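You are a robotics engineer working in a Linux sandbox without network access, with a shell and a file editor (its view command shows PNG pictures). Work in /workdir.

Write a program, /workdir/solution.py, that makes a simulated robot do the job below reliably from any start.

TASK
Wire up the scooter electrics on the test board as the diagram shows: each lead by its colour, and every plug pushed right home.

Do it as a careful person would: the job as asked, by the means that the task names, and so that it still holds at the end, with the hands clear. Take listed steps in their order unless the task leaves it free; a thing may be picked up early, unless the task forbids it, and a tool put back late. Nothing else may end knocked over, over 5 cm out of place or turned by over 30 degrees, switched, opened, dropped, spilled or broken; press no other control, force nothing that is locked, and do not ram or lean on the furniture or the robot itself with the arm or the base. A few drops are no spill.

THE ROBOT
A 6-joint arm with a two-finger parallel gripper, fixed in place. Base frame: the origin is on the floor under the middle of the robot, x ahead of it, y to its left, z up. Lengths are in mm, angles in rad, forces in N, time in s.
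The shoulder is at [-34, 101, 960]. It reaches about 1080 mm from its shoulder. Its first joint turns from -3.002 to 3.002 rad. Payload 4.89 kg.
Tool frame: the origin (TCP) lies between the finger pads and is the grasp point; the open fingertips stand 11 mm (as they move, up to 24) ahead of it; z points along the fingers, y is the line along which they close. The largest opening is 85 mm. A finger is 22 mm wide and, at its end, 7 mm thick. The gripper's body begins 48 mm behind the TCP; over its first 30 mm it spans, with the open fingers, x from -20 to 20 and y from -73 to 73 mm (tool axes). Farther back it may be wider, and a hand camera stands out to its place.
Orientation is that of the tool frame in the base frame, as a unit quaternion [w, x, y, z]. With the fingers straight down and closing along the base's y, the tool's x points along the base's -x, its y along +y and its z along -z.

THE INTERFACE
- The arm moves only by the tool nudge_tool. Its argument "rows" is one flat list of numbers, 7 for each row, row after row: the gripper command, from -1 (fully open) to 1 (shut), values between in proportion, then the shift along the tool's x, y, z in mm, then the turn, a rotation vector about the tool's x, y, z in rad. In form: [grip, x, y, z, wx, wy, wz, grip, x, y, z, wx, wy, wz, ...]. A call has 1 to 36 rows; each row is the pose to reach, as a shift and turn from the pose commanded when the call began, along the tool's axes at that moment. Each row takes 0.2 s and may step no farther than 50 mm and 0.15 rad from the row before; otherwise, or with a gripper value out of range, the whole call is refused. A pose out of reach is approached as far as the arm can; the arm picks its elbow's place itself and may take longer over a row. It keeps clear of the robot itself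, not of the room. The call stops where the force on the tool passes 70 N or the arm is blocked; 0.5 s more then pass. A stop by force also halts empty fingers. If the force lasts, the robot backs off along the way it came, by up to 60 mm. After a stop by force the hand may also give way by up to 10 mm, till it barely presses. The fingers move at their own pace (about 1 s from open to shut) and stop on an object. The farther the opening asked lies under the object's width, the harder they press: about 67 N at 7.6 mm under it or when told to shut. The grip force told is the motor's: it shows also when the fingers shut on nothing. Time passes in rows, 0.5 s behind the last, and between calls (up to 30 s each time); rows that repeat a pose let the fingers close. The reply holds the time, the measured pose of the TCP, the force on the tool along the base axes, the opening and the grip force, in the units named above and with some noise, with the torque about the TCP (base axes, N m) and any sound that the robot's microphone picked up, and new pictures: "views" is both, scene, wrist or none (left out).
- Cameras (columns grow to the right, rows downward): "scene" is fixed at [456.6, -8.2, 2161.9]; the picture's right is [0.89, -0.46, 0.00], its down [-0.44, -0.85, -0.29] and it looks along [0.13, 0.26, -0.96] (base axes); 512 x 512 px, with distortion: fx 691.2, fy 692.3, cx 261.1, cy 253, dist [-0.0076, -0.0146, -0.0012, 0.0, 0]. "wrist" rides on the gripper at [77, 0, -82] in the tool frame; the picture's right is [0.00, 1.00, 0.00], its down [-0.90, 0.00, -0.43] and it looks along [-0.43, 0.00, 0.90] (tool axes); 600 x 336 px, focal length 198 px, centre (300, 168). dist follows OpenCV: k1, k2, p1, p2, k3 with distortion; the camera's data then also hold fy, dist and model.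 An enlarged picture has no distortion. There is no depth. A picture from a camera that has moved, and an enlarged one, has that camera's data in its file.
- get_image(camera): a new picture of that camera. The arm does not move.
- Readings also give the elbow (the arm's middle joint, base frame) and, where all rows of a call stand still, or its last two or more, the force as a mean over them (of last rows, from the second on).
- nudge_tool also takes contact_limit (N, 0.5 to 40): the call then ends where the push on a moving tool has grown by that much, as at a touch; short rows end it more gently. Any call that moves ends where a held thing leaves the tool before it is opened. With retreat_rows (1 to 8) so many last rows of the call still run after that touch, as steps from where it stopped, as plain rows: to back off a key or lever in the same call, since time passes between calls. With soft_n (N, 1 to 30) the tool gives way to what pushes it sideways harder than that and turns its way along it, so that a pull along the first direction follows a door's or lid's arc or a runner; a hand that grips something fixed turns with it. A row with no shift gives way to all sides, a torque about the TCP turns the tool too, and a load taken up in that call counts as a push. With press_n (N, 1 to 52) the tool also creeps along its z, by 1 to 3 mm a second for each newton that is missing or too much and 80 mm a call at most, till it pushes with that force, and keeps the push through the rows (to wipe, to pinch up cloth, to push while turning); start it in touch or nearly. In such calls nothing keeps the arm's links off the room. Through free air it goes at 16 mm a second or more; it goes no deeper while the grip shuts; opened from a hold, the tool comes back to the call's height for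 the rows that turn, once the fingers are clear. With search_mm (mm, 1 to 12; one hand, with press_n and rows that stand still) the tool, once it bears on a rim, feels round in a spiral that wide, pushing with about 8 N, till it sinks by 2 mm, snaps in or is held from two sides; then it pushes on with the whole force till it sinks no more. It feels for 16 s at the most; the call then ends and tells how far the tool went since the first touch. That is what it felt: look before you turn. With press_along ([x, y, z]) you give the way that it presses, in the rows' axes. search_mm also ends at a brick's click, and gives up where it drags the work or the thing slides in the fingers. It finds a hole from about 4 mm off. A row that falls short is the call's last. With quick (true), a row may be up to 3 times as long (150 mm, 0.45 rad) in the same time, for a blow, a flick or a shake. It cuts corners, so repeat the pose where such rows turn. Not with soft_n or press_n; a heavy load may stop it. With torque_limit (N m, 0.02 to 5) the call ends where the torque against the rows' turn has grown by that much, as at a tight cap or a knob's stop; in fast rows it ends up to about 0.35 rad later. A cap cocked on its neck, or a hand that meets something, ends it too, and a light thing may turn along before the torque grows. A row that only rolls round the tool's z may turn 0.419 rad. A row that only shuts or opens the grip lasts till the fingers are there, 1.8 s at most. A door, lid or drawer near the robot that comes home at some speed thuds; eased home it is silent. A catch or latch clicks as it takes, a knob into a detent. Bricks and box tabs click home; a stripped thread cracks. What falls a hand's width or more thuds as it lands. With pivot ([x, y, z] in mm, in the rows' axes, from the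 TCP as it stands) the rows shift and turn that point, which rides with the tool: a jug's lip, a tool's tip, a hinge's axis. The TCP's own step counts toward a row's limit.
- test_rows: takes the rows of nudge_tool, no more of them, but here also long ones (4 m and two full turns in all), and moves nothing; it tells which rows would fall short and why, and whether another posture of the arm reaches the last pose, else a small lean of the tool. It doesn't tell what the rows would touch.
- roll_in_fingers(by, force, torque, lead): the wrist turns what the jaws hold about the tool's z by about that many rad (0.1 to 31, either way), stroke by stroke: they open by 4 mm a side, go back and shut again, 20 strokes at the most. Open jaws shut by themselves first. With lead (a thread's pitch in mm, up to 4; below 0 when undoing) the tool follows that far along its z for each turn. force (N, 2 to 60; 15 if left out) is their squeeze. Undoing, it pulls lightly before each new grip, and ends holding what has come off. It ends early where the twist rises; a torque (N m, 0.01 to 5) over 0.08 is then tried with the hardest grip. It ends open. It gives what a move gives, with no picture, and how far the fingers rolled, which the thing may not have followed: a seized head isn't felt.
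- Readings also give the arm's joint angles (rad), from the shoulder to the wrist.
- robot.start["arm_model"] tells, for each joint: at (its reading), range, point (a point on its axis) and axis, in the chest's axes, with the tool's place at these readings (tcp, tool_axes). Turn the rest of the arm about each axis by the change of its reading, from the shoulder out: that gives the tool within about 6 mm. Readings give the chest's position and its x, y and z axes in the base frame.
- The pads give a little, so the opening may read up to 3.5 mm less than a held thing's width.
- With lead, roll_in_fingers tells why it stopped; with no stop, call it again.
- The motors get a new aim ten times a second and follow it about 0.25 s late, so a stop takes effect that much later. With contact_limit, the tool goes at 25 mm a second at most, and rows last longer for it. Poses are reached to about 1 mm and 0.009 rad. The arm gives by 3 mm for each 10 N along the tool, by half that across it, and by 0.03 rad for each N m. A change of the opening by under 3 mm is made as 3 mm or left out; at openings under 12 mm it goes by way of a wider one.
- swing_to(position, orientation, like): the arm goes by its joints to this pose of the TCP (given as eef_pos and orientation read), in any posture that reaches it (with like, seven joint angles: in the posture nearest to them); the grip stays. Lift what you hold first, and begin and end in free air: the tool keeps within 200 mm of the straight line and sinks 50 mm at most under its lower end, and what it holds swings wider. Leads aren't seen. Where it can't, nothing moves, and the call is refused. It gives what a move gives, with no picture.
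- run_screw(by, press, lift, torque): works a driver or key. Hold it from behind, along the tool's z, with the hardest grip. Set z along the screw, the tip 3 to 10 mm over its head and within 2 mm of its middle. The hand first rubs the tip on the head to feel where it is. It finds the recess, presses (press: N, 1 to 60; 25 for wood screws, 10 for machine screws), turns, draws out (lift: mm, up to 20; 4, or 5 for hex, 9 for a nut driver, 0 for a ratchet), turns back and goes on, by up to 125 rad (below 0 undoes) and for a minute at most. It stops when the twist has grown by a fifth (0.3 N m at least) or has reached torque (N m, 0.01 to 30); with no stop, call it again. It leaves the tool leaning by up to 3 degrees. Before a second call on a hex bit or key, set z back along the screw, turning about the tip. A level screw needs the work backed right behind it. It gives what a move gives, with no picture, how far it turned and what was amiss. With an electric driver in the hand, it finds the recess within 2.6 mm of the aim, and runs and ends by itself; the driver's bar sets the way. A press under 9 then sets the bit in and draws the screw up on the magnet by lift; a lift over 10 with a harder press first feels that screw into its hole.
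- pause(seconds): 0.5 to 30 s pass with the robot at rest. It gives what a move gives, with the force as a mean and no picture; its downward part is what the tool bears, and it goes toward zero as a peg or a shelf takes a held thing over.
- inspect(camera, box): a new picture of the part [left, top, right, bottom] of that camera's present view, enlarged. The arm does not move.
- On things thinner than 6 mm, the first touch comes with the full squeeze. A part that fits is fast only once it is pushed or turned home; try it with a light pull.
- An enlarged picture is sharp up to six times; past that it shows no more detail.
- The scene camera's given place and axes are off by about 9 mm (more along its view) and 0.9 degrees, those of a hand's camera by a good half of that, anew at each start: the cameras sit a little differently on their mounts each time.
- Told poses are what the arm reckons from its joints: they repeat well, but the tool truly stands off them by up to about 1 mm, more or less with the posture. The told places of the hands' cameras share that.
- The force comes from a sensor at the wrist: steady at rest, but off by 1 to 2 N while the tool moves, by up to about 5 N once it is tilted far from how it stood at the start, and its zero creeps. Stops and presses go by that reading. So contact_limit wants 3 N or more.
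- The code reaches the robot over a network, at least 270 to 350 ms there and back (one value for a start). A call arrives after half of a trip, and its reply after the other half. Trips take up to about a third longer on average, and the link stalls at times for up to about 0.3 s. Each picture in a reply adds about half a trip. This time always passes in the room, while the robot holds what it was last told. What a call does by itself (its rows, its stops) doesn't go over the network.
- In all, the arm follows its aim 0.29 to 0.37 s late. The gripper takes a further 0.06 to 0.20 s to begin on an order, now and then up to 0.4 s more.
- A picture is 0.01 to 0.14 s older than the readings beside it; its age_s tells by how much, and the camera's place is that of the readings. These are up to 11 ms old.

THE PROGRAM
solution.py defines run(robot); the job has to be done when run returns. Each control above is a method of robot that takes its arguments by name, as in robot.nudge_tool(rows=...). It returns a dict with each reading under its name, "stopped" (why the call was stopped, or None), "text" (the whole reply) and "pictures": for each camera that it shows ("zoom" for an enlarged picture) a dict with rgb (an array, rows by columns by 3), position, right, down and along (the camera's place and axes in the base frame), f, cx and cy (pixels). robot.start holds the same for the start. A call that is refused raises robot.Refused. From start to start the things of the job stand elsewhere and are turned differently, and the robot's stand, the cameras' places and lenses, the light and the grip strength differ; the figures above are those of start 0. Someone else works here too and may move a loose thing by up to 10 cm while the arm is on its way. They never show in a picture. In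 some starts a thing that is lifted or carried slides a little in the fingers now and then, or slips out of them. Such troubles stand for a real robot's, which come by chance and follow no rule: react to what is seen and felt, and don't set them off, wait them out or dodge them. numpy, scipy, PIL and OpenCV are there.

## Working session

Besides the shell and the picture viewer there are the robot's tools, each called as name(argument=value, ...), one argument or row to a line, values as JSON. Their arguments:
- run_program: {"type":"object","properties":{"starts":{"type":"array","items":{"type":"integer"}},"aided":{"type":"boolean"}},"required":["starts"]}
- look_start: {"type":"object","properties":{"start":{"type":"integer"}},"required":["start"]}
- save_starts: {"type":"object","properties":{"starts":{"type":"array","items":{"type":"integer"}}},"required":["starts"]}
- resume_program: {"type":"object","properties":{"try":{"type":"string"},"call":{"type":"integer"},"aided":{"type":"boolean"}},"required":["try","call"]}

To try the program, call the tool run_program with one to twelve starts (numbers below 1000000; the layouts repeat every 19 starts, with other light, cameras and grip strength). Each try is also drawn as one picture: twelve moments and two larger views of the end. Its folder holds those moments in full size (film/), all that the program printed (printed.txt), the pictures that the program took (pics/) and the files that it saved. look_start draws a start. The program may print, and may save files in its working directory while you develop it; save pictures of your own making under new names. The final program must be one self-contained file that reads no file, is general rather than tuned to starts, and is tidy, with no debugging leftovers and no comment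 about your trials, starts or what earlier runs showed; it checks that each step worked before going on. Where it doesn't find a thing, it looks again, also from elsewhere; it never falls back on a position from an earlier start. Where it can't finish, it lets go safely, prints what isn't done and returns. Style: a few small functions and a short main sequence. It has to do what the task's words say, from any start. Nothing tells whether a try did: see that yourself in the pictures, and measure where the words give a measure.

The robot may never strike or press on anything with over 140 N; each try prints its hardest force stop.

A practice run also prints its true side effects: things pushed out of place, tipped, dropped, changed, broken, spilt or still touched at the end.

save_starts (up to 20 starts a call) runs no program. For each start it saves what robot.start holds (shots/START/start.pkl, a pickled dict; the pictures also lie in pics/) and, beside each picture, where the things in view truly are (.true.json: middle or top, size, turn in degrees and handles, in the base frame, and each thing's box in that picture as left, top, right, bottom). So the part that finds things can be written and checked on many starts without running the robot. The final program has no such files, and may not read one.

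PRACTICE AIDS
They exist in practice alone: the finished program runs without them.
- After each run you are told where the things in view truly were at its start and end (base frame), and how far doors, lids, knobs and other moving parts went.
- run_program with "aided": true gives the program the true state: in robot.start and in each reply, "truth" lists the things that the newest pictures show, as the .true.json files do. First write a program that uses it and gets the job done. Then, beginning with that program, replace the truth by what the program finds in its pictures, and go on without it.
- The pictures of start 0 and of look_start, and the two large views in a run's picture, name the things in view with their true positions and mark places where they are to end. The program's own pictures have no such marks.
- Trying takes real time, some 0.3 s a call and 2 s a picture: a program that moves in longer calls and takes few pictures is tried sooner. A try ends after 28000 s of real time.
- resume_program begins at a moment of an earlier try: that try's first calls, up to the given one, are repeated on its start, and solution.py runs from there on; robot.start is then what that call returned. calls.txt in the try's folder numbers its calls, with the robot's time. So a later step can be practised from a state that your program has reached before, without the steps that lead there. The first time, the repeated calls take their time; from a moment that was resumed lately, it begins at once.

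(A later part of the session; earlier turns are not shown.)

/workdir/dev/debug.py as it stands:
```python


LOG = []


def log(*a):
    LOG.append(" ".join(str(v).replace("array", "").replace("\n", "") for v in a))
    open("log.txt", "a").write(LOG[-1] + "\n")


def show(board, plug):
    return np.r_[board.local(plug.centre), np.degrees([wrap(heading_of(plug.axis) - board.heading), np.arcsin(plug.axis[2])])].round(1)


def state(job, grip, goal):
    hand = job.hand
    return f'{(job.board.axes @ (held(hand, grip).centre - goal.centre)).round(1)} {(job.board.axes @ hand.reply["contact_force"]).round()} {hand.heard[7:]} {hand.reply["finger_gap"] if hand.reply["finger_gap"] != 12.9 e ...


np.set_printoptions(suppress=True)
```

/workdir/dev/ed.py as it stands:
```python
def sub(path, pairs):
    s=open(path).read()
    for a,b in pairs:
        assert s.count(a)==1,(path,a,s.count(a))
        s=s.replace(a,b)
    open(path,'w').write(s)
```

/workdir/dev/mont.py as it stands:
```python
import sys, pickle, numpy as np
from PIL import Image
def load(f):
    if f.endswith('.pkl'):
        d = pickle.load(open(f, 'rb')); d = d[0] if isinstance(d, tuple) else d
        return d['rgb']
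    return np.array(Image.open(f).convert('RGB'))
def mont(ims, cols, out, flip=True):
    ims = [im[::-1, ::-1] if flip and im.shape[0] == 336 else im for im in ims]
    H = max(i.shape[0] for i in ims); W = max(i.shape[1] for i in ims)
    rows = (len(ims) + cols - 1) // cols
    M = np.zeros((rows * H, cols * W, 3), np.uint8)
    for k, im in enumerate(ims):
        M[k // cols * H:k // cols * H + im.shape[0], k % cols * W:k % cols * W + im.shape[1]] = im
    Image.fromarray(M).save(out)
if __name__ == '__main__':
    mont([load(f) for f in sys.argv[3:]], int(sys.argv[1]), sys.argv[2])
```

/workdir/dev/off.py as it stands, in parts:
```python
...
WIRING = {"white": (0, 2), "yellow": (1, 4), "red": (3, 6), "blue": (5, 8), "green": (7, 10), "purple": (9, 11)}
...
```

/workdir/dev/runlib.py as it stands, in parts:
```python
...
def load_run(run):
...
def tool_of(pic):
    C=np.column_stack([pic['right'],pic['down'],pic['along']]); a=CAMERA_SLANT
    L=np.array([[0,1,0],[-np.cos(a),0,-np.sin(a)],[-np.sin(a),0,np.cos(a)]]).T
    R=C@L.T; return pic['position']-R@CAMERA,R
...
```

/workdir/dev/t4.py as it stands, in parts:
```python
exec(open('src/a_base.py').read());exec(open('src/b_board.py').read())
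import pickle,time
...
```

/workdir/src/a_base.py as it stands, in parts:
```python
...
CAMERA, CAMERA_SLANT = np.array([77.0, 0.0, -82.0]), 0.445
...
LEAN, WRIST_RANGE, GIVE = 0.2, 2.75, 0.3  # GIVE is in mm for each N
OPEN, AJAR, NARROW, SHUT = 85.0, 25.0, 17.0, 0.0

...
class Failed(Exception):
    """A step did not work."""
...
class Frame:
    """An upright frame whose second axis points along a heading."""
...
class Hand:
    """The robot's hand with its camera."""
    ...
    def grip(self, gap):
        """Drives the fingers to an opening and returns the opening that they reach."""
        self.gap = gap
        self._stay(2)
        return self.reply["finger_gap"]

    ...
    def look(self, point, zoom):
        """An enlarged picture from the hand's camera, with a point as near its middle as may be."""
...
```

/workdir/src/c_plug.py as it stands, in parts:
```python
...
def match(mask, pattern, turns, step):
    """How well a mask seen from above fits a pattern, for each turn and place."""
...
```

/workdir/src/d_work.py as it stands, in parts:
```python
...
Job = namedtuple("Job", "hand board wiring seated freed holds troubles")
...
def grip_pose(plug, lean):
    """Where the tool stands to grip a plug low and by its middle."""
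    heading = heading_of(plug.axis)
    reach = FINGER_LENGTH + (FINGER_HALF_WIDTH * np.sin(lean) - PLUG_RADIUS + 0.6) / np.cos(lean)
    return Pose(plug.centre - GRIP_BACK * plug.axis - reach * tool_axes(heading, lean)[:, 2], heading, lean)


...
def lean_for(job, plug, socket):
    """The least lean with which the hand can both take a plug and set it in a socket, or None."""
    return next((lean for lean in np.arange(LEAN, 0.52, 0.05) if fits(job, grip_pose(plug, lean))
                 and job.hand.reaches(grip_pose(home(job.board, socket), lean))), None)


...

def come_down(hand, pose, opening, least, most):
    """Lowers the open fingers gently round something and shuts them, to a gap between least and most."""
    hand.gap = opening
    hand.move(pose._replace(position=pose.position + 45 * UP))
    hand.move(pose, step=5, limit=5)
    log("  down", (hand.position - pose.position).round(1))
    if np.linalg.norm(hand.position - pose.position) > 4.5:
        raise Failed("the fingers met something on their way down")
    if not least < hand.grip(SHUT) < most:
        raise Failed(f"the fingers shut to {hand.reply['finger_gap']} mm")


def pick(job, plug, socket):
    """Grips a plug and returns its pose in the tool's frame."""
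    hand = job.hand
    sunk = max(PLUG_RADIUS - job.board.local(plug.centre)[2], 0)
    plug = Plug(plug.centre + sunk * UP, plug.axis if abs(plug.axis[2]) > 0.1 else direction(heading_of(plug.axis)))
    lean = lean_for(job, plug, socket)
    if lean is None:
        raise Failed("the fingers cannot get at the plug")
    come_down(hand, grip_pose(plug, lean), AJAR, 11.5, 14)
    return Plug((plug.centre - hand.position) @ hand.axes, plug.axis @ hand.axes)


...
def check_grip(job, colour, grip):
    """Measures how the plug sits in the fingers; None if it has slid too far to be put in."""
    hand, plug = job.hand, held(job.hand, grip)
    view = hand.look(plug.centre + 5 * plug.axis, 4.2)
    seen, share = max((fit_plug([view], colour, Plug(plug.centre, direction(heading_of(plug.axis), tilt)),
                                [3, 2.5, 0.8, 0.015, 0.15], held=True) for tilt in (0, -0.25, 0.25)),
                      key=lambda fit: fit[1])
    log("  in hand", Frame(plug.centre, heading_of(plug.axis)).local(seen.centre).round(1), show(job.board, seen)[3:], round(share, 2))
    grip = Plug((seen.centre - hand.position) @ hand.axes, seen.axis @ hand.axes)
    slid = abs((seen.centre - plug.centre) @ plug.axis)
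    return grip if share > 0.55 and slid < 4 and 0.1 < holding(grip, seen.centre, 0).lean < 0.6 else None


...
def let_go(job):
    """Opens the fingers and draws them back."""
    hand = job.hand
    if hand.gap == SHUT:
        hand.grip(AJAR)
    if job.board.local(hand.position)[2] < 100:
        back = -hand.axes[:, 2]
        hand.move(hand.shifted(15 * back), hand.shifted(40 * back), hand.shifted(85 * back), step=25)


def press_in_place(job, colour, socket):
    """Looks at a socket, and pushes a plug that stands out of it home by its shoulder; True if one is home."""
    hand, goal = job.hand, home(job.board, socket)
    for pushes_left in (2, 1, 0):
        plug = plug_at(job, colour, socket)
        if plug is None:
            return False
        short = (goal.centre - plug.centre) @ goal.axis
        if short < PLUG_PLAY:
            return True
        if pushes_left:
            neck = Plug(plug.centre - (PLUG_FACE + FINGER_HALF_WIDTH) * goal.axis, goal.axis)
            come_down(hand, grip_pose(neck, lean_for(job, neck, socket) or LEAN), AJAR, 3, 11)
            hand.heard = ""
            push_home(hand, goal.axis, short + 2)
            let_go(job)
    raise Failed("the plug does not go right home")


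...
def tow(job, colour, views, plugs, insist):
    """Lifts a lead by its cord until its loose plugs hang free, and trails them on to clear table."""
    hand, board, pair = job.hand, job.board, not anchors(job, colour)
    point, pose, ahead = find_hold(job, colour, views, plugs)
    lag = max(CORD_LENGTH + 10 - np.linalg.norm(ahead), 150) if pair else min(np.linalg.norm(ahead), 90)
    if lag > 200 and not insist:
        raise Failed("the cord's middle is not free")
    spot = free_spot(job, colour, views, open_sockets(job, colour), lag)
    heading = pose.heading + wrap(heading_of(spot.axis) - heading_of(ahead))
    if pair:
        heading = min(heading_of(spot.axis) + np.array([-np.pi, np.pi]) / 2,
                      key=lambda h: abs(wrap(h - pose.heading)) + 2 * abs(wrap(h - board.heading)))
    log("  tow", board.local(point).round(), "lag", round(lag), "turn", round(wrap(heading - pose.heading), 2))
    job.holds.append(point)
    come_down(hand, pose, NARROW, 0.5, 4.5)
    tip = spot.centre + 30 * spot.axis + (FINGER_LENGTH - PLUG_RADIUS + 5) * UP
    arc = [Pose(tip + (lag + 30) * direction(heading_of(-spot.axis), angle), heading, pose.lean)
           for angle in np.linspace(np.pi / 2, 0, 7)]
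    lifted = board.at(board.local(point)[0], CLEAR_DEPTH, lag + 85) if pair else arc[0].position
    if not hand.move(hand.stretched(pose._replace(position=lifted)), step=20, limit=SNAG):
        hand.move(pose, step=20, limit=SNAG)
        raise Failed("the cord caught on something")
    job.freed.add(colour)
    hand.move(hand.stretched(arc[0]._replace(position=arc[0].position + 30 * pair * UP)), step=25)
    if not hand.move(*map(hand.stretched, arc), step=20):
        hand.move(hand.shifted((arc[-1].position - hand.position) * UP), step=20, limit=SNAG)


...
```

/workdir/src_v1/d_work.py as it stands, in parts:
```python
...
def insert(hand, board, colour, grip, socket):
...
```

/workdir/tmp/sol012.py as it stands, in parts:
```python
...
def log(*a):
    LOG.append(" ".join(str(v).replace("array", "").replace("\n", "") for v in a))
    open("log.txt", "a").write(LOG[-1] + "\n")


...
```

View /workdir/tmp/m.png

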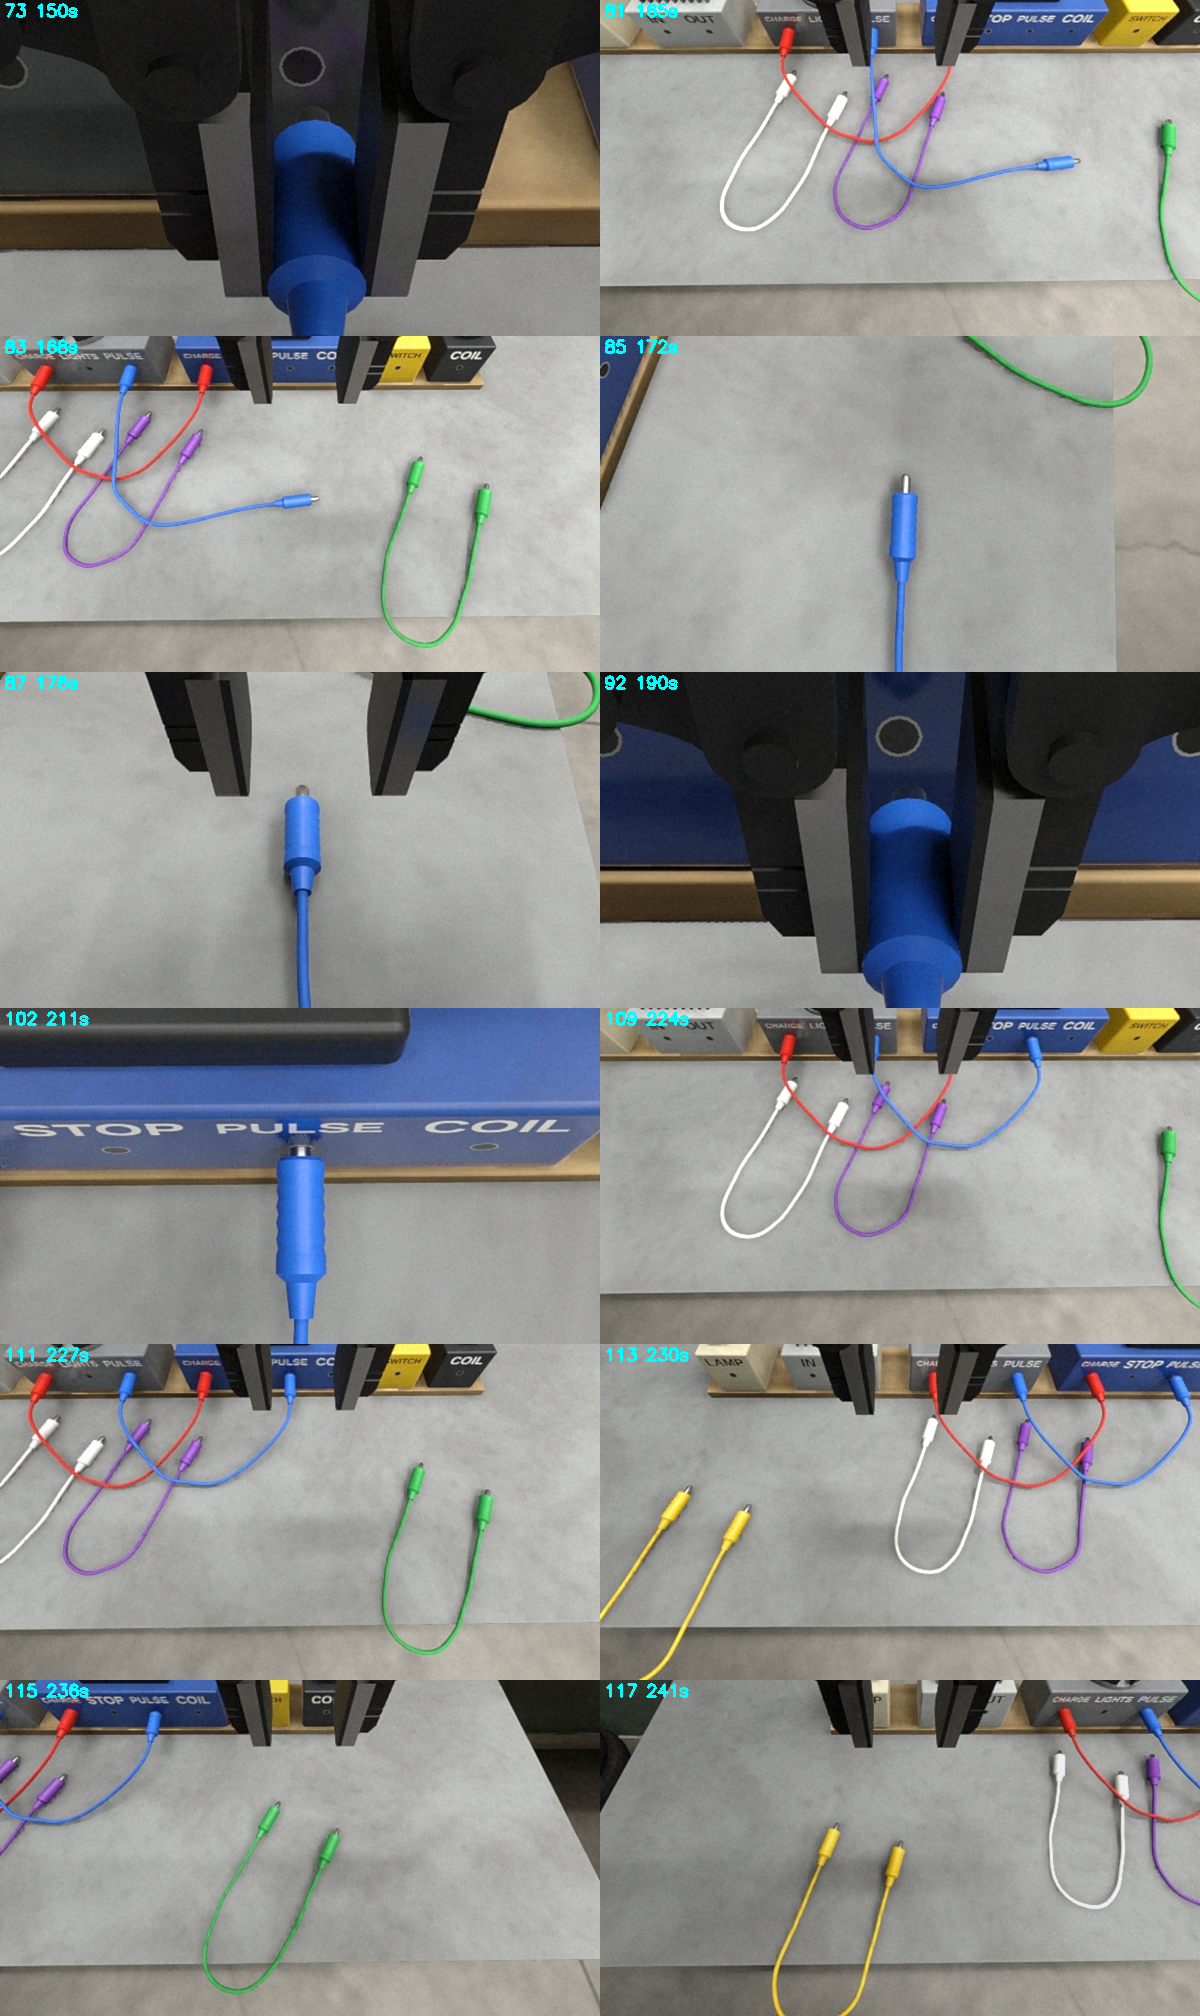

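```bash
cd /workdir; cat > dev/t20.py <<'E'
import sys,re,glob,numpy as np
rows=[]
for run in sorted(glob.glob(sys.argv[1])):
    L=open(run+'/log.txt').read().splitlines()
    col=None
    for i,l in enumerate(L):
        if re.match(r'[a-z]+ \[',l): col=l.split()[0]; 
        if l.startswith('  plug'): pl=[float(x) for x in re.findall(r'-?\d+\.?\d*',l)]
        if l.startswith('  in hand'):
            ih=[float(x) for x in re.findall(r'-?\d+\.?\d*',l)]
            at=None;pu=[]
            for m in L[i+1:i+10]:
                if re.match(r'[a-z]',m): break
                if m.startswith('   at'): at=[float(x) for x in re.findall(r'-?\d+\.?\d*',m)][:6]
                if m.startswith('  felt'): pu.append('felt')
                if m.startswith('  push'): pu.append(' '.join(m.split()[1:4]))
            rows.append((run.split('start')[1],col,pl[4],pl[6],ih,at,pu))
rows.sort(key=lambda r:r[4][4])
for r in rows:
    if len(sys.argv)>2 or abs(r[4][4]+1)>2.5 or len(r[6])!=1: print(r[0],r[1],'lie',r[2],'lean',r[3],r[4],r[5],r[6])
t=np.array([r[4][4] for r in rows]); print(len(rows),np.percentile(t,[5,25,50,75,95]))
E
python3 dev/t20.py 'runs/015_*' | cut -c1-170
```

```text
5 green lie -4.0 lean 0.2 [1.3, -0.8, -0.0, 0.0, -9.3, 0.75] [0.9, -8.3, 0.7, -1.0, -9.0, -0.0] ['28 6.9', '40 5.9', '52 -2.4']
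28 green lie -4.0 lean 0.2 [0.8, 1.0, 0.2, -0.1, -9.0, 0.71] [0.4, -6.6, -1.9, 1.0, -8.0, -3.0] ['28 4.3', '40 3.0', '52 -0.4']
5 blue lie -3.9 lean 0.2 [0.4, -0.4, 0.1, -0.6, -8.8, 0.79] [-0.3, -6.2, -2.2, -1.0, -6.0, -4.0] ['28 3.7', '40 0.5', '52 -1.8']
28 green lie -4.5 lean 0.2 [0.1, 1.1, 0.2, 0.0, -8.7, 0.83] [-0.1, -5.6, -1.2, 1.0, -5.0, -2.0] ['28 -1.7 snap']
28 green lie -4.2 lean 0.2 [1.1, 1.3, 0.2, 0.3, -8.7, 0.75] [0.6, -7.1, -1.9, 1.0, -9.0, -2.0] ['28 4.0', '40 1.6', '52 -1.4']
11 green lie -2.9 lean 0.2 [0.5, 0.9, 0.4, -0.5, -8.5, 0.75] [-0.1, -6.5, -1.9, -0.0, -5.0, -1.0] ['28 3.6', '40 0.2', '52 -1.7 snap']
5 purple lie -2.4 lean 0.2 [1.1, -0.6, -0.0, -0.3, -7.8, 0.75] [0.2, -6.4, -2.2, 0.0, -5.0, -2.0] ['28 2.5', '40 -1.2 snap']
28 blue lie -3.5 lean 0.2 [0.9, 0.9, 0.1, 0.3, -7.4, 0.79] [0.3, -5.3, -1.8, -0.0, -2.0, -2.0] ['28 -1.2 snap']
18 yellow lie -2.5 lean 0.2 [-0.5, -0.3, 0.4, -0.0, -7.3, 1.0] [0.1, -5.6, -0.9, 1.0, -6.0, -0.0] ['28 -1.9 snap']
5 green lie -2.8 lean 0.2 [1.0, -1.1, -0.0, -0.2, -7.3, 0.79] [-0.0, -5.8, -1.1, -1.0, -5.0, -1.0] ['28 -0.9 snap']
28 red lie -2.6 lean 0.2 [1.1, 1.6, 0.4, 0.2, -6.7, 0.75] [0.3, -5.7, -1.6, 1.0, -5.0, -3.0] ['28 -1.1 snap']
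28 yellow lie -2.7 lean 0.2 [-0.3, 0.6, 0.3, 0.2, -6.6, 0.75] [-0.1, -5.9, -0.3, 1.0, -5.0, -1.0] ['28 -1.1 snap']
5 blue lie -3.5 lean 0.2 [1.0, -1.1, 0.3, -0.3, -6.6, 0.79] [-0.2, -6.2, -0.6, 2.0, -6.0, 1.0] ['28 -0.3 snap']
28 red lie -3.7 lean 0.2 [-0.5, 1.2, 0.2, 0.1, -6.3, 0.75] [-0.2, -6.7, 0.0, 1.0, -6.0, -2.0] ['28 -0.9 snap']
5 green lie -3.7 lean 0.2 [1.2, 0.0, 0.2, -0.4, -6.3, 0.79] [-0.1, -6.8, -0.3, -1.0, -6.0, 1.0] ['28 -1.0 snap']
38 white lie -0.9 lean 0.2 [0.3, 2.0, 0.3, 0.3, -6.0, 0.75] [0.1, -6.0, -0.6, 1.0, -4.0, 1.0] ['28 -2.4 snap']
5 yellow lie -3.5 lean 0.2 [0.9, 0.1, 0.2, -0.4, -5.5, 0.83] [0.1, -5.6, -0.4, -1.0, -5.0, 1.0] ['28 -1.5 snap']
28 blue lie -3.3 lean 0.2 [1.6, 0.5, 0.1, -0.4, -5.2, 0.71] [0.0, -6.4, -1.7, 0.0, -8.0, -1.0] ['28 -0.5 snap']
5 purple lie -2.4 lean 0.2 [1.0, 0.0, 0.1, 0.0, -4.9, 0.79] [-0.2, -6.6, -0.3, 0.0, -7.0, 2.0] ['28 -0.6 snap']
21 red lie -5.5 lean 0.2 [1.1, 0.1, -0.0, 0.0, -4.5, 1.0] [0.2, -6.7, 0.0, -2.0, -10.0, 1.0] ['28 0.7 snap']
11 red lie -4.7 lean 0.2 [0.7, 0.6, 0.0, 0.0, -4.1, 0.75] [-0.3, -5.9, -0.3, -1.0, -6.0, 1.0] ['28 0.4 snap']
25 red lie -3.4 lean 0.2 [-0.6, -0.4, 0.0, 0.1, -3.8, 1.0] [-0.2, -6.7, 0.2, 1.0, -10.0, 3.0] ['28 -0.3 snap']
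11 green lie -2.8 lean 0.2 [0.2, 0.0, -0.0, 0.1, -1.3, 0.62] [-0.3, -7.7, -0.1, 0.0, -0.0, 1.0] ['28 4.9', '40 0.1 snap']
20 purple lie -2.5 lean 0.2 [0.7, -0.5, -0.1, 0.1, -1.2, 0.92] [0.2, -7.5, -0.1, -2.0, -0.0, -0.0] ['28 4.7', '40 -0.6 snap']
17 purple lie -2.0 lean 0.2 [1.6, -0.1, 0.0, -0.0, -1.1, 1.0] [0.1, -6.8, 0.6, -1.0, -11.0, 2.0] ['28 1.2', '40 -0.8 snap']
23 red lie -2.1 lean 0.2 [-0.4, -0.4, 0.1, -0.1, -0.9, 0.96] [0.2, -6.8, 0.4, -0.0, -1.0, -1.0] ['28 3.8', '40 -0.9 snap']
18 purple lie -1.9 lean 0.2 [0.4, -0.6, -0.1, -0.2, -0.8, 0.96] [0.4, -7.7, -0.3, 0.0, -2.0, -1.0] ['28 4.7', '40 0.2 snap']
11 purple lie -7.4 lean 0.2 [-0.1, 1.7, 0.6, 0.2, -0.0, 0.83] [-0.2, -6.6, -0.7, -2.0, -8.0, -1.0] ['28 2.1', '40 -1.0 snap']
28 purple lie -6.3 lean 0.2 [0.5, 0.0, -0.0, -0.1, 1.8, 0.71] [0.5, -7.6, 0.0, 0.0, -1.0, -1.0] ['28 4.0', '40 -0.2 snap']
21 blue lie -7.3 lean 0.2 [0.9, -0.9, -0.5, -0.4, 2.1, 1.0] [0.0, -6.8, -0.9, -2.0, -11.0, -1.0] ['28 -0.6 snap']
4 purple lie -8.2 lean 0.35 [-0.0, 0.6, 0.3, -0.3, 2.4, 0.96] [0.3, -6.9, -0.1, -3.0, -8.0, -1.0] ['28 -1.0 snap']
32 white lie -6.1 lean 0.2 [0.6, -0.7, -0.0, 0.1, 5.1, 0.67] [-0.5, -6.4, 0.2, -1.0, -10.0, 4.0] ['28 0.5 snap']
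21 green lie -7.6 lean 0.2 [1.1, -0.1, -0.6, 0.4, 6.5, 1.0] [-0.1, -7.1, -0.6, -3.0, -12.0, 2.0] ['28 -0.5 snap']
21 green lie -8.3 lean 0.2 [0.0, -1.1, -0.7, -0.5, 6.5, 1.0] [0.1, -5.6, -1.1, 1.0, -7.0, -1.0] ['28 -0.6 snap']
146 [-7.375 -1.7   -1.1   -0.8    0.75 ]
```

```bash
cd /workdir; cat > tmp/e1.py <<'E'
import sys; sys.path.insert(0,'dev')
from ed import sub
sub('src/d_work.py',[
('''def come_down(hand, pose, opening, least, most):
    """Lowers the open fingers gently round something and shuts them, to a gap between least and most."""
''','''def come_down(hand, pose, opening):
    """Lowers the open fingers gently round something."""
'''),
('''        raise Failed("the fingers met something on their way down")
    if not least''','''        raise Failed("the fingers met something on their way down")


def shut_on(hand, least, most):
    """Shuts the fingers on something whose width lies between least and most."""
    if not least'''),
('''    come_down(hand, grip_pose(plug, lean), AJAR, 11.5, 14)
''','''    come_down(hand, grip_pose(plug, lean), AJAR)
    shut_on(hand, 11.5, 14)
'''),
('''    come_down(hand, pose, NARROW, 0.5, 4.5)
''','''    come_down(hand, pose, NARROW)
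    shut_on(hand, 0.5, 4.5)
'''),
('''            come_down(hand, grip_pose(neck, lean_for(job, neck, socket) or LEAN), AJAR, 3, 11)
''','''            come_down(hand, grip_pose(neck, lean_for(job, neck, socket) or LEAN), AJAR)
            hand.grip(FORK)
'''),
('''    if hand.gap == SHUT:
''','''    if hand.gap < NARROW:
'''),
('hand.look(plug.centre + 5 * plug.axis, 4.2)','hand.look(plug.centre - 4 * plug.axis, 3.8)'),
])
sub('src/a_base.py',[("OPEN, AJAR, NARROW, SHUT = 85.0, 25.0, 17.0, 0.0","OPEN, AJAR, NARROW, FORK, SHUT = 85.0, 25.0, 17.0, 7.0, 0.0")])
E
python3 tmp/e1.py; ls tmp/*.py | head -40; cat build.sh; head -3 runs/015_start5/log.txt | cut -c1-250; grep -n survey runs/015_start28/log.txt; sed -n 1,40p src/b_board.py | head -5; grep -n "^Board\|^def find_board" -A22 src/b_board.py | tail -30
```

```text
tmp/e1.py
tmp/probe.py
tmp/sol012.py
#!/bin/sh
cd /workdir
if [ "$1" = final ]; then cat src/*.py | grep -v '^ *log(' > solution.py; else cat src/*.py dev/debug.py $1 > solution.py; fi
python3 -c "import solution"
survey 14 7 [520.  477.3 721.4] 0.7868 [ 0.9419  0.2494  3.5187  0.0002 -0.1879  0.0039] 33.7
survey 11 7 [476.9 481.  738.9] 0.7852 [ 0.8544 -0.4525  2.4547  0.0006 -0.0028  0.0038] 0.3
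survey 32 29 [482.5 488.1 739.8] 0.7851 [ 3.0972  6.1524  8.3175  0.0052 -0.0092  0.0041] 0.8
1:survey 13 7 [474.4 700.2 735.6] 0.7849 [-0.056   0.0075 -0.046  -0.002  -0.0009  0.0066] 0.4
2:survey 13 12 [475.6 699.5 735.4] 0.785 [-0.0769  0.004  -0.0196 -0.0021 -0.0067  0.0069] 0.6
3:survey 30 29 [483.6 701.6 740. ] 0.7847 [-3.6485  8.8434  3.3973  0.0028 -0.008   0.0071] 0.5
4:survey 30 30 [483.6 701.6 740. ] 0.7846 [-3.5914  8.7508  3.3801  0.0023 -0.0083  0.007 ] 0.5

# ---------------------------------------------------------------- the board

def spot_board(picture):
    """The board's rough frame from the ignition box, the switch and the stator's windings."""
110:def find_board(hand):
111-    """Finds and measures the board. Where the arm may hide it, swings the arm aside and looks again."""
112-    picture = hand.robot.start["pictures"]["scene"]
113-    first_heading = heading_of(hand.position - hand.shoulder)
114-    for swing in (0.6, -0.6, 0.0):
115-        try:
116-            return survey(hand, spot_board(picture))
117-        except Failed as trouble:
118-            print("Looking again:", trouble)
119-        rise = max(hand.shoulder[2] + 120 - hand.position[2], 0)
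120-        headings = np.linspace(heading_of(hand.position - hand.shoulder), first_heading + swing, 5)
121-        hand.move(hand.shifted(rise * UP), *[Pose(hand.shoulder + 460 * direction(h, 0.26), h, 0) for h in headings])
122-        picture = hand.robot.get_image(camera="scene")["pictures"]["scene"]
123-    return survey(hand, spot_board(picture))
124-
125-
126-# ---------------------------------------------------------------- the diagram
127-
128-def spot_wiring(view, board, step=1.25):
129-    """The two sockets of each colour, from the wires that leave a row of twelve black terminals, or None."""
130-    along, height = np.meshgrid(np.arange(-150, 1000, step), np.arange(450, -50, -step))
131-    grid = board.at(along, DIAGRAM_DEPTH, height)
132-    value = view.sample(view.picture["rgb"].max(2).astype(np.float32), grid) + 1
```

```bash
cd /workdir; grep -n CAMERA src/*.py; cat tmp/probe.py | head -40; cat dev/off.py | head -40
```

```text
src/a_base.py:36:CAMERA, CAMERA_SLANT = np.array([77.0, 0.0, -82.0]), 0.445
src/a_base.py:230:        x, y, z = (point - self.position) @ self.axes - CAMERA
src/a_base.py:231:        slant = np.arctan2(-x, z) - CAMERA_SLANT
src/a_base.py:243:            pose = Pose(eye - tool_axes(heading, lean) @ CAMERA, heading, lean)


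def run(robot):
    hand = Hand(robot)
    h = 0.785 - 1.57
    print(hand.position, hand.heading)
    hand.move(Pose(np.array([300., 420, 950]), h, 0))
    hand.move(Pose(np.array([180., 350, 790]), h, 0))
    print(hand.reply["text"])
    hand.move(Pose(np.array([134., 308, 800]), h, 0))
    print(hand.reply["text"])
    hand.move(Pose(np.array([134., 308, 883]), h, 0))
    print(hand.reply["text"])
    hand.move(Pose(np.array([134., 308, 910]), h, 0))
    print(hand.reply["text"], hand.reply["stopped"], list(hand.reply))
    hand.move(Pose(np.array([100., 280, 980]), h, 0))
    print(hand.reply["text"], hand.reply["stopped"])
    for p in ([134, 308, 910], [160, 340, 910], [180, 360, 910], [200, 300, 910], [250, 250, 910], [350, 100, 910], [400, 50, 760]):
        for hh in (0.785 - 1.57, 0.785, 0.785 + 1.57):
            try:
                r = robot.test_rows(rows=hand._row(Pose(np.array(p, float), hh, 0)))
                print(p, round(hh, 2), r["text"][:200].replace("\n", " "))
            except robot.Refused as e:
                print("ref", e)
    hand.move(Pose(np.array([300., 420, 980]), 0.785, 0))
    print(hand.reply["text"], hand.reply["stopped"])
import sys, pickle, time, re, numpy as np, cv2
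sys.path.insert(0,'.'); sys.path.insert(0,'dev')
from solution import *
import pics
from PIL import Image
WIRING = {"white": (0, 2), "yellow": (1, 4), "red": (3, 6), "blue": (5, 8), "green": (7, 10), "purple": (9, 11)}
class R:
    def __init__(s,n): s.start=pickle.load(open(f'shots/{n%19}/start.pkl','rb'))
def setup(run, n, origin, heading, mount, greycall):
    hand=Hand(R(n)); hand.mount=np.array(mount,float); board=Frame(origin,heading)
    T={c:f for c,t,f in pics.table(run)}
    def view(c): return View(pics.picture(T[c]),hand.mount,hand.grey)
    v=view(greycall); al=board.local(v.eye)[0]
    hand.grey=np.median(v.sample(v.picture["rgb"], table_grid(board, board.at(al, -130), 250, 100, 0, 4)).reshape(-1, 3), 0)
    return Job(hand,board,WIRING,set(),set(),[],[]),view
def dot(im,v,p,c,r=2):
    x,y=v.project(p); cv2.circle(im,(int(round(x)),int(round(y))),r,c,-1)
```

```bash
cd /workdir; cat > tmp/e2.py <<'E'
import sys; sys.path.insert(0,'dev')
from ed import sub
sub('src/a_base.py',[
('CAMERA, CAMERA_SLANT = np.array([77.0, 0.0, -82.0]), 0.445','CAMERA, CAMERA_AXES = np.array([77.0, 0.0, -82.0]), np.array([[0, 1, 0], [-0.9, 0, -0.43], [-0.43, 0, 0.9]])'),
('''        x, y, z = (point - self.position) @ self.axes - CAMERA
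        slant = np.arctan2(-x, z) - CAMERA_SLANT
        middle = size / 2 + start["f"] * np.array([y / np.hypot(x, z) / np.cos(slant), np.tan(slant)])
''','''        sight = CAMERA_AXES @ ((point - self.position) @ self.axes - CAMERA) - self.mount[:3]
        middle = size / 2 + start["f"] * sight[:2] / sight[2]
'''),
])
sub('dev/runlib.py',[('a=CAMERA_SLANT','a=0.445')])
E
python3 tmp/e2.py
cat > dev/mkres.py <<'E'
"""python3 dev/mkres.py runs/X 'body of run' -> tmp/res.py (override for resume runs)"""
import sys; sys.path.insert(0,'dev')
from runlib import *
job,view,T,txt=load_run(sys.argv[1])
body='\n'.join('    '+l for l in sys.argv[2].split('\n'))
open('tmp/res.py','w').write(f'''

def run(robot):
    robot.start.setdefault("chest position", [0, 0, 960.0])
    robot.start.setdefault("arm_model", {{"point": [[-34, 101, 0]]}})
    robot.start.setdefault("pictures", {{}})
    if "eef_pos" not in robot.start:
        robot.start.update(robot.pause(seconds=0.5))
    robot.start["pictures"]["wrist"] = robot.get_image(camera="wrist")["pictures"]["wrist"]
    hand = Hand(robot)
    hand.mount, hand.grey = np.array({list(map(float,job.hand.mount))}), np.array({list(map(float,job.hand.grey))})
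    job = Job(hand, Frame({list(map(float,job.board.origin))}, {job.board.heading}), {WIRING}, set(), set(), [], [])
{body}
''')
E
python3 dev/mkres.py runs/015_start28 'with carefully(job):
    log("result", press_in_place(job, "green", 7))
job.seated.update([3, 6, 5, 8, 1, 4, 7])
log(wire_one_end(job, "green"))
plug_at(job, "green", 10)'; ./build.sh tmp/res.py; awk '$2>300 && $2<325' runs/015_start28/calls.txt
```

```text
142 301.3 s nudge_tool
143 303.7 s nudge_tool
144 306.4 s nudge_tool
145 307.5 s nudge_tool
146 310.4 s nudge_tool
147 314.2 s nudge_tool
148 316.3 s nudge_tool
149 318.5 s nudge_tool
150 320.2 s nudge_tool
151 321.8 s nudge_tool
152 322.1 s inspect
153 324.1 s nudge_tool
```

resume_program(
  try="015_start28",
  call=150,
)

```text
start 28: the program ran to its end; ended at 415 s after 46 calls; force stops 0; side effects: none; picture: runs/016_start28/film.png
truly, at the start (base frame, mm): yellow lead middle [359.0, 606.0, 743.0]; yellow plug middle [399.0, 696.0, 746.0], turned -45.0 degrees; yellow plug middle [450.0, 645.0, 746.0], turned -45.0 degrees; red lead middle [510.0, 311.0, 741.0]; red plug middle [510.0, 410.0, 746.0], turned -22.0 degrees; red plug middle [577.0, 384.0, 747.0], turned -22.0 degrees; white lead middle [593.0, 367.0, 743.0]; white plug middle [604.0, 465.0, 746.0], turned -28.0 degrees; white plug middle [668.0, 431.0, 746.0], turned -28.0 degrees; purple lead middle [671.0, 306.0, 743.0]; purple plug middle [734.0, 382.0, 746.0], turned -61.0 degrees; purple plug middle [769.0, 319.0, 746.0], turned -61.0 degrees; blue lead middle [762.0, 169.0, 743.0]; blue plug middle [804.0, 255.0, 746.0], turned -44.0 degrees; blue plug middle [856.0, 204.0, 746.0], turned -44.0 degrees; green lead middle [741.0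, 76.0, 741.0]
truly, at the end (base frame, mm): yellow lead middle [555.0, 501.0, 767.0]; yellow plug middle [539.0, 624.0, 782.0], turned -45.0 degrees; yellow plug middle [677.0, 486.0, 782.0], turned -45.0 degrees; red lead middle [655.0, 400.0, 761.0]; red plug middle [641.0, 521.0, 781.0], turned -45.0 degrees; red plug middle [776.0, 388.0, 781.0], turned -46.0 degrees; white lead middle [610.0, 370.0, 743.0]; white plug middle [607.0, 471.0, 747.0], turned -21.0 degrees; white plug middle [674.0, 442.0, 747.0], turned -17.0 degrees; purple lead middle [671.0, 306.0, 743.0]; purple plug middle [734.0, 382.0, 746.0], turned -61.0 degrees; purple plug middle [769.0, 319.0, 747.0], turned -61.0 degrees; blue lead middle [724.0, 331.0, 763.0]; blue plug middle [712.0, 451.0, 781.0], turned -44.0 degrees; blue plug middle [846.0, 317.0, 781.0], turned -45.0 degrees; green lead middle [818.0, 230.0, 762.0]
```

```bash
cd /workdir; cat runs/016_start28/log.txt | cut -c1-150; S=0.7 python3 dev/pics.py runs/016_start28 3 tmp/m.png t300-500
```

```text
 socket 7 [-0.1 -4.7 -0.1] [-0.4  4.2] 0.76
  down [ 0.3 -0.   0.3]
    stop stopped in row 8: the force on the tool changed by as much as was asked; the commanded pose now lies on the row's line, as far along as the t
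  push 28 6.5  7.6
    stop stopped in row 11: the force on the tool changed by as much as was asked; the commanded pose now lies on the row's line, as far along as the 
  push 40 5.7  7.6
    stop stopped in row 3: the held thing left the tool; the commanded pose is now the measured one
  push 52 5.2  0.0
 socket 7 [ 0.4 -5.1 -0.1] [0.9 5.1] 0.88
  down [0.2 1.  0.2]
    stop stopped in row 9: the force on the tool changed by as much as was asked; the commanded pose now lies on the row's line, as far along as the t
  push 28 7.1  6.8
    stop stopped in row 12: the force on the tool changed by as much as was asked; the commanded pose now lies on the row's line, as far along as the 
  push 40 6.2  6.8
  push 52 5.1  7.6
 socket 7 [ 0.1 -5.9 -0.1] [1.  5.8] 0.79
  FAILED the plug does not go right home
green [10] [([ 676., -176.,  -90.])] t 379.3
  crowding [0. 0. 0.]
  plug [ 673.5 -177.3    6.1  -90.1   -3.6] 0.85 lean 0.2
  down [-0.   0.2  0.4]
  in hand [ 0.4  0.4 -0.4] [-0.1 -1.6] 0.96
   at [-0.  -5.8 -0.7] [-1. -4. -2.]  12.7
    stop stopped in row 11: the force on the tool changed by as much as was asked; the commanded pose now lies on the row's line, as far along as the 
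  push 28 -0.7 snap 
True
 socket 10 [-0.4 -0.  -0.1] [ 0.9 -4.4] 0.76
8
```

View /workdir/tmp/m.png

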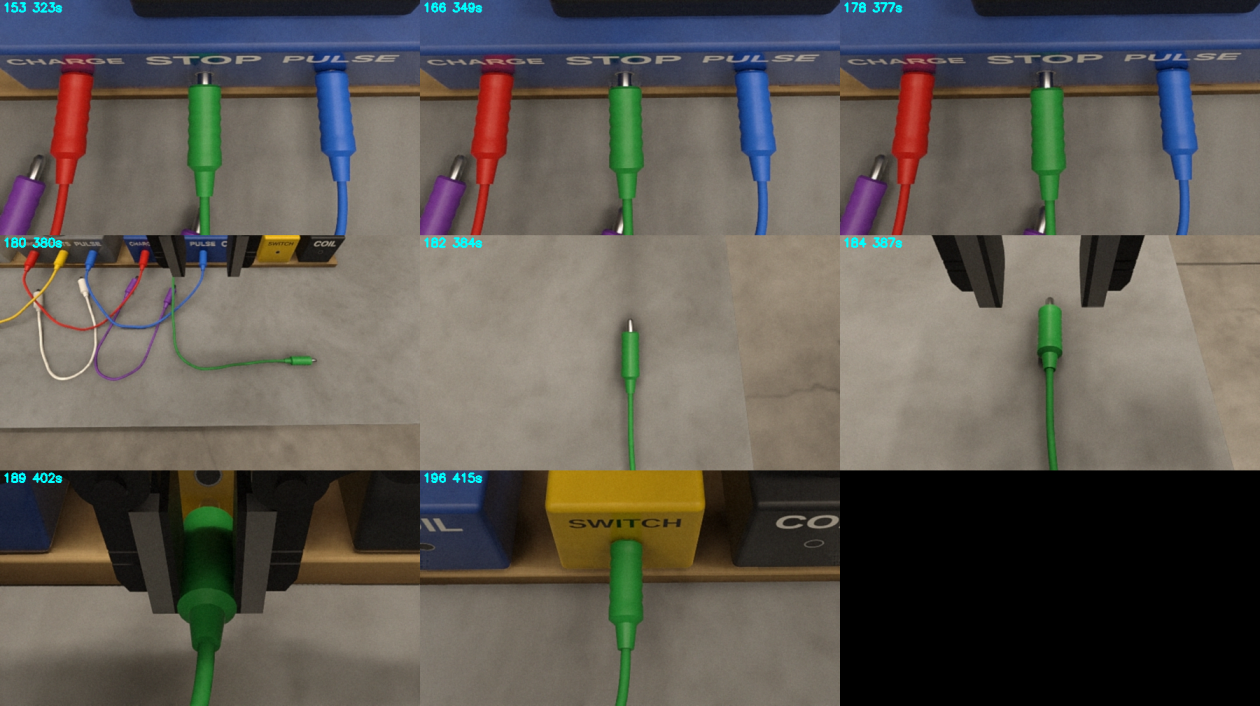

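```bash
cd /workdir; python3 dev/mkres.py runs/015_start28 'socket, colour = 7, "green"
goal = home(job.board, socket)
def st(tag):
    log(tag, (job.board.axes @ (hand.position - p0)).round(1), (job.board.axes @ hand.reply["contact_force"]).round(1), hand.reply["finger_gap"], hand.heard)
plug = plug_at(job, colour, socket)
neck = Plug(plug.centre - (PLUG_FACE + FINGER_HALF_WIDTH) * goal.axis, goal.axis)
pose = grip_pose(neck, LEAN); p0 = pose.position
come_down(hand, pose, AJAR)
st("down")
hand.grip(FORK)
st("fork")
hand.look(plug.centre - 8 * goal.axis, 3.8)
for k in range(4):
    hand.move(hand.shifted(1.0 * UP), step=1)
    st("up")
hand.look(plug.centre - 8 * goal.axis, 3.8)
hand.heard = ""
push_home(hand, goal.axis, 7)
st("pushed")
hand.look(plug.centre - 8 * goal.axis, 3.8)
let_go(job)
plug_at(job, colour, socket)'; ./build.sh tmp/res.py
```

```text
(no output)
```

resume_program(
  try="015_start28",
  call=150,
)

```text
start 28: the program ran to its end; ended at 355 s after 23 calls; force stops 0; side effects: none; picture: runs/017_start28/film.png
truly, at the start (base frame, mm): yellow lead middle [359.0, 606.0, 743.0]; yellow plug middle [399.0, 696.0, 746.0], turned -45.0 degrees; yellow plug middle [450.0, 645.0, 746.0], turned -45.0 degrees; red lead middle [510.0, 311.0, 741.0]; red plug middle [510.0, 410.0, 746.0], turned -22.0 degrees; red plug middle [577.0, 384.0, 747.0], turned -22.0 degrees; white lead middle [593.0, 367.0, 743.0]; white plug middle [604.0, 465.0, 746.0], turned -28.0 degrees; white plug middle [668.0, 431.0, 746.0], turned -28.0 degrees; purple lead middle [671.0, 306.0, 743.0]; purple plug middle [734.0, 382.0, 746.0], turned -61.0 degrees; purple plug middle [769.0, 319.0, 746.0], turned -61.0 degrees; blue lead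 middle [762.0, 169.0, 743.0]; blue plug middle [804.0, 255.0, 746.0], turned -44.0 degrees; blue plug middle [856.0, 204.0, 746.0], turned -44.0 degrees; green lead middle [741.0, 76.0, 741.0]
truly, at the end (base frame, mm): yellow lead middle [555.0, 501.0, 767.0]; yellow plug middle [539.0, 624.0, 782.0], turned -45.0 degrees; yellow plug middle [677.0, 486.0, 782.0], turned -45.0 degrees; red lead middle [655.0, 400.0, 762.0]; red plug middle [641.0, 521.0, 781.0], turned -46.0 degrees; red plug middle [776.0, 388.0, 781.0], turned -46.0 degrees; white lead middle [610.0, 370.0, 743.0]; white plug middle [607.0, 471.0, 747.0], turned -21.0 degrees; white plug middle [674.0, 442.0, 747.0], turned -17.0 degrees; purple lead middle [671.0, 306.0, 743.0]; purple plug middle [734.0, 382.0, 746.0], turned -61.0 degrees; purple plug middle [769.0, 319.0, 747.0], turned -61.0 degrees; blue lead middle [724.0, 331.0, 764.0]; blue plug middle [712.0, 451.0, 781.0], turned -44.0 degrees; blue plug middle [847.0, 317.0, 781.0], turned -44.0 degrees; green lead middle [756.0, 221.0, 752.0]
```

```bash
cd /workdir; r=$(ls -d runs/* | tail -1); cat $r/log.txt | cut -c1-110; S=0.7 python3 dev/pics.py $r 3 tmp/m.png t300-500
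```

```text
 socket 7 [-0.2 -4.5 -0.1] [0.5 3.3] 0.79
  down [-0.3 -0.2  0.1]
down [-0.1 -0.3  0.1] [-0.4  0.4 -0.3] 24.3 
fork [-0.1 -0.4  0.2] [-0.4 -0.  -0.3] 7.3 
up [ 0.  -0.3  1.3] [ 0.1  0.4 -0.8] 7.3 
up [-0.1 -0.5  2. ] [ 0.8  0.3 -0.4] 7.3 
up [ 0.  -0.5  2.2] [ 0.1  0.8 -0.2] 7.3 
up [-0.2  0.1  3.4] [ 0.1  0.1 -0.5] 7.3 
  push 28 -8.5  7.6
  push 40 -19.2  8.1
  push 52 -26.7  8.4
pushed [-0.2 33.8  7.3] [-1.1 -0.9  7.5] 8.4 
 socket 7 [ 0.1 -4.8 -0.1] [0.7 3.7] 0.76
5
```

View /workdir/tmp/m.png

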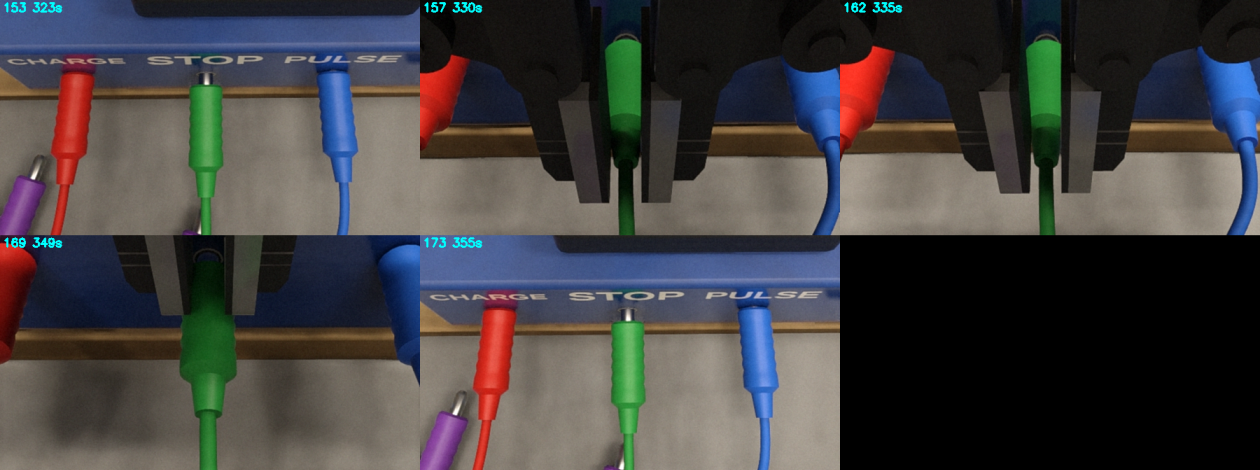

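```bash
cd /workdir; python3 dev/mkres.py runs/015_start28 'socket, colour = 7, "green"
goal = home(job.board, socket)
def st(tag):
    log(tag, (job.board.axes @ (hand.position - p0)).round(1), (job.board.axes @ hand.reply["contact_force"]).round(1), hand.reply["finger_gap"], hand.heard)
plug = plug_at(job, colour, socket)
neck = Plug(plug.centre - (PLUG_FACE + FINGER_HALF_WIDTH) * goal.axis - 8 * UP, goal.axis)
pose = grip_pose(neck, LEAN); p0 = pose.position
come_down(hand, pose, AJAR)
st("down")
hand.grip(SHUT)
st("fork")
hand.look(plug.centre - 8 * goal.axis, 3.8)
for k in range(3):
    hand.move(hand.shifted(1.0 * UP), step=1)
    st("up")
hand.look(plug.centre - 8 * goal.axis, 3.8)
hand.heard = ""
push_home(hand, goal.axis, 7)
st("pushed")
hand.look(plug.centre - 8 * goal.axis, 3.8)
let_go(job)
plug_at(job, colour, socket)'; ./build.sh tmp/res.py
```

```text
(no output)
```

resume_program(
  try="015_start28",
  call=150,
)

```text
start 28: the program ran to its end; ended at 354 s after 21 calls; force stops 0; side effects: none; picture: runs/018_start28/film.png
truly, at the start (base frame, mm): yellow lead middle [359.0, 606.0, 743.0]; yellow plug middle [399.0, 696.0, 746.0], turned -45.0 degrees; yellow plug middle [450.0, 645.0, 746.0], turned -45.0 degrees; red lead middle [510.0, 311.0, 741.0]; red plug middle [510.0, 410.0, 746.0], turned -22.0 degrees; red plug middle [577.0, 384.0, 747.0], turned -22.0 degrees; white lead middle [593.0, 367.0, 743.0]; white plug middle [604.0, 465.0, 746.0], turned -28.0 degrees; white plug middle [668.0, 431.0, 746.0], turned -28.0 degrees; purple lead middle [671.0, 306.0, 743.0]; purple plug middle [734.0, 382.0, 746.0], turned -61.0 degrees; purple plug middle [769.0, 319.0, 746.0], turned -61.0 degrees;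 blue lead middle [762.0, 169.0, 743.0]; blue plug middle [804.0, 255.0, 746.0], turned -44.0 degrees; blue plug middle [856.0, 204.0, 746.0], turned -44.0 degrees; green lead middle [741.0, 76.0, 741.0]
truly, at the end (base frame, mm): yellow lead middle [555.0, 501.0, 767.0]; yellow plug middle [539.0, 624.0, 782.0], turned -45.0 degrees; yellow plug middle [677.0, 486.0, 782.0], turned -45.0 degrees; red lead middle [655.0, 400.0, 762.0]; red plug middle [641.0, 521.0, 781.0], turned -46.0 degrees; red plug middle [776.0, 388.0, 781.0], turned -46.0 degrees; white lead middle [610.0, 370.0, 743.0]; white plug middle [607.0, 471.0, 747.0], turned -21.0 degrees; white plug middle [674.0, 442.0, 747.0], turned -17.0 degrees; purple lead middle [671.0, 306.0, 743.0]; purple plug middle [734.0, 382.0, 746.0], turned -61.0 degrees; purple plug middle [769.0, 319.0, 747.0], turned -61.0 degrees; blue lead middle [724.0, 331.0, 764.0]; blue plug middle [712.0, 451.0, 781.0], turned -44.0 degrees; blue plug middle [847.0, 317.0, 781.0], turned -44.0 degrees; green lead middle [757.0, 221.0, 752.0]
```

```bash
cd /workdir; r=$(ls -d runs/* | tail -1); cat $r/log.txt | cut -c1-110; S=0.7 python3 dev/pics.py $r 3 tmp/m.png t325-500
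```

```text
 socket 7 [-0.2 -4.7 -0.1] [0.2 3.4] 0.74
  down [0.4 0.3 0.1]
down [0.1 0.5 0.1] [ 0.4  1.3 -0.2] 24.3 
fork [-0.   0.6  0.1] [-0.1  1.1 -0.3] 7.6 
up [-0.   0.6  0.2] [ 0.6  1.6 -2.3] 7.6 
up [-0.2  0.6  0.4] [ 0.5  0.2 -2.5] 7.6 
up [-0.3  0.7  1.3] [ 0.4  0.4 -4.3] 7.6 
    stop stopped in row 8: the force on the tool changed by as much as was asked; the commanded pose now lies 
  push 28 6.8  7.6
    stop stopped in row 11: the force on the tool changed by as much as was asked; the commanded pose now lies
  push 40 6.4  7.6
  push 52 5.2  7.6
pushed [ 1.6  2.5 -2. ] [ 2.1 -4.7 -1.8] 7.6 
 socket 7 [ 0.8 -4.5 -0.1] [2.5 4.6] 0.76
4
```

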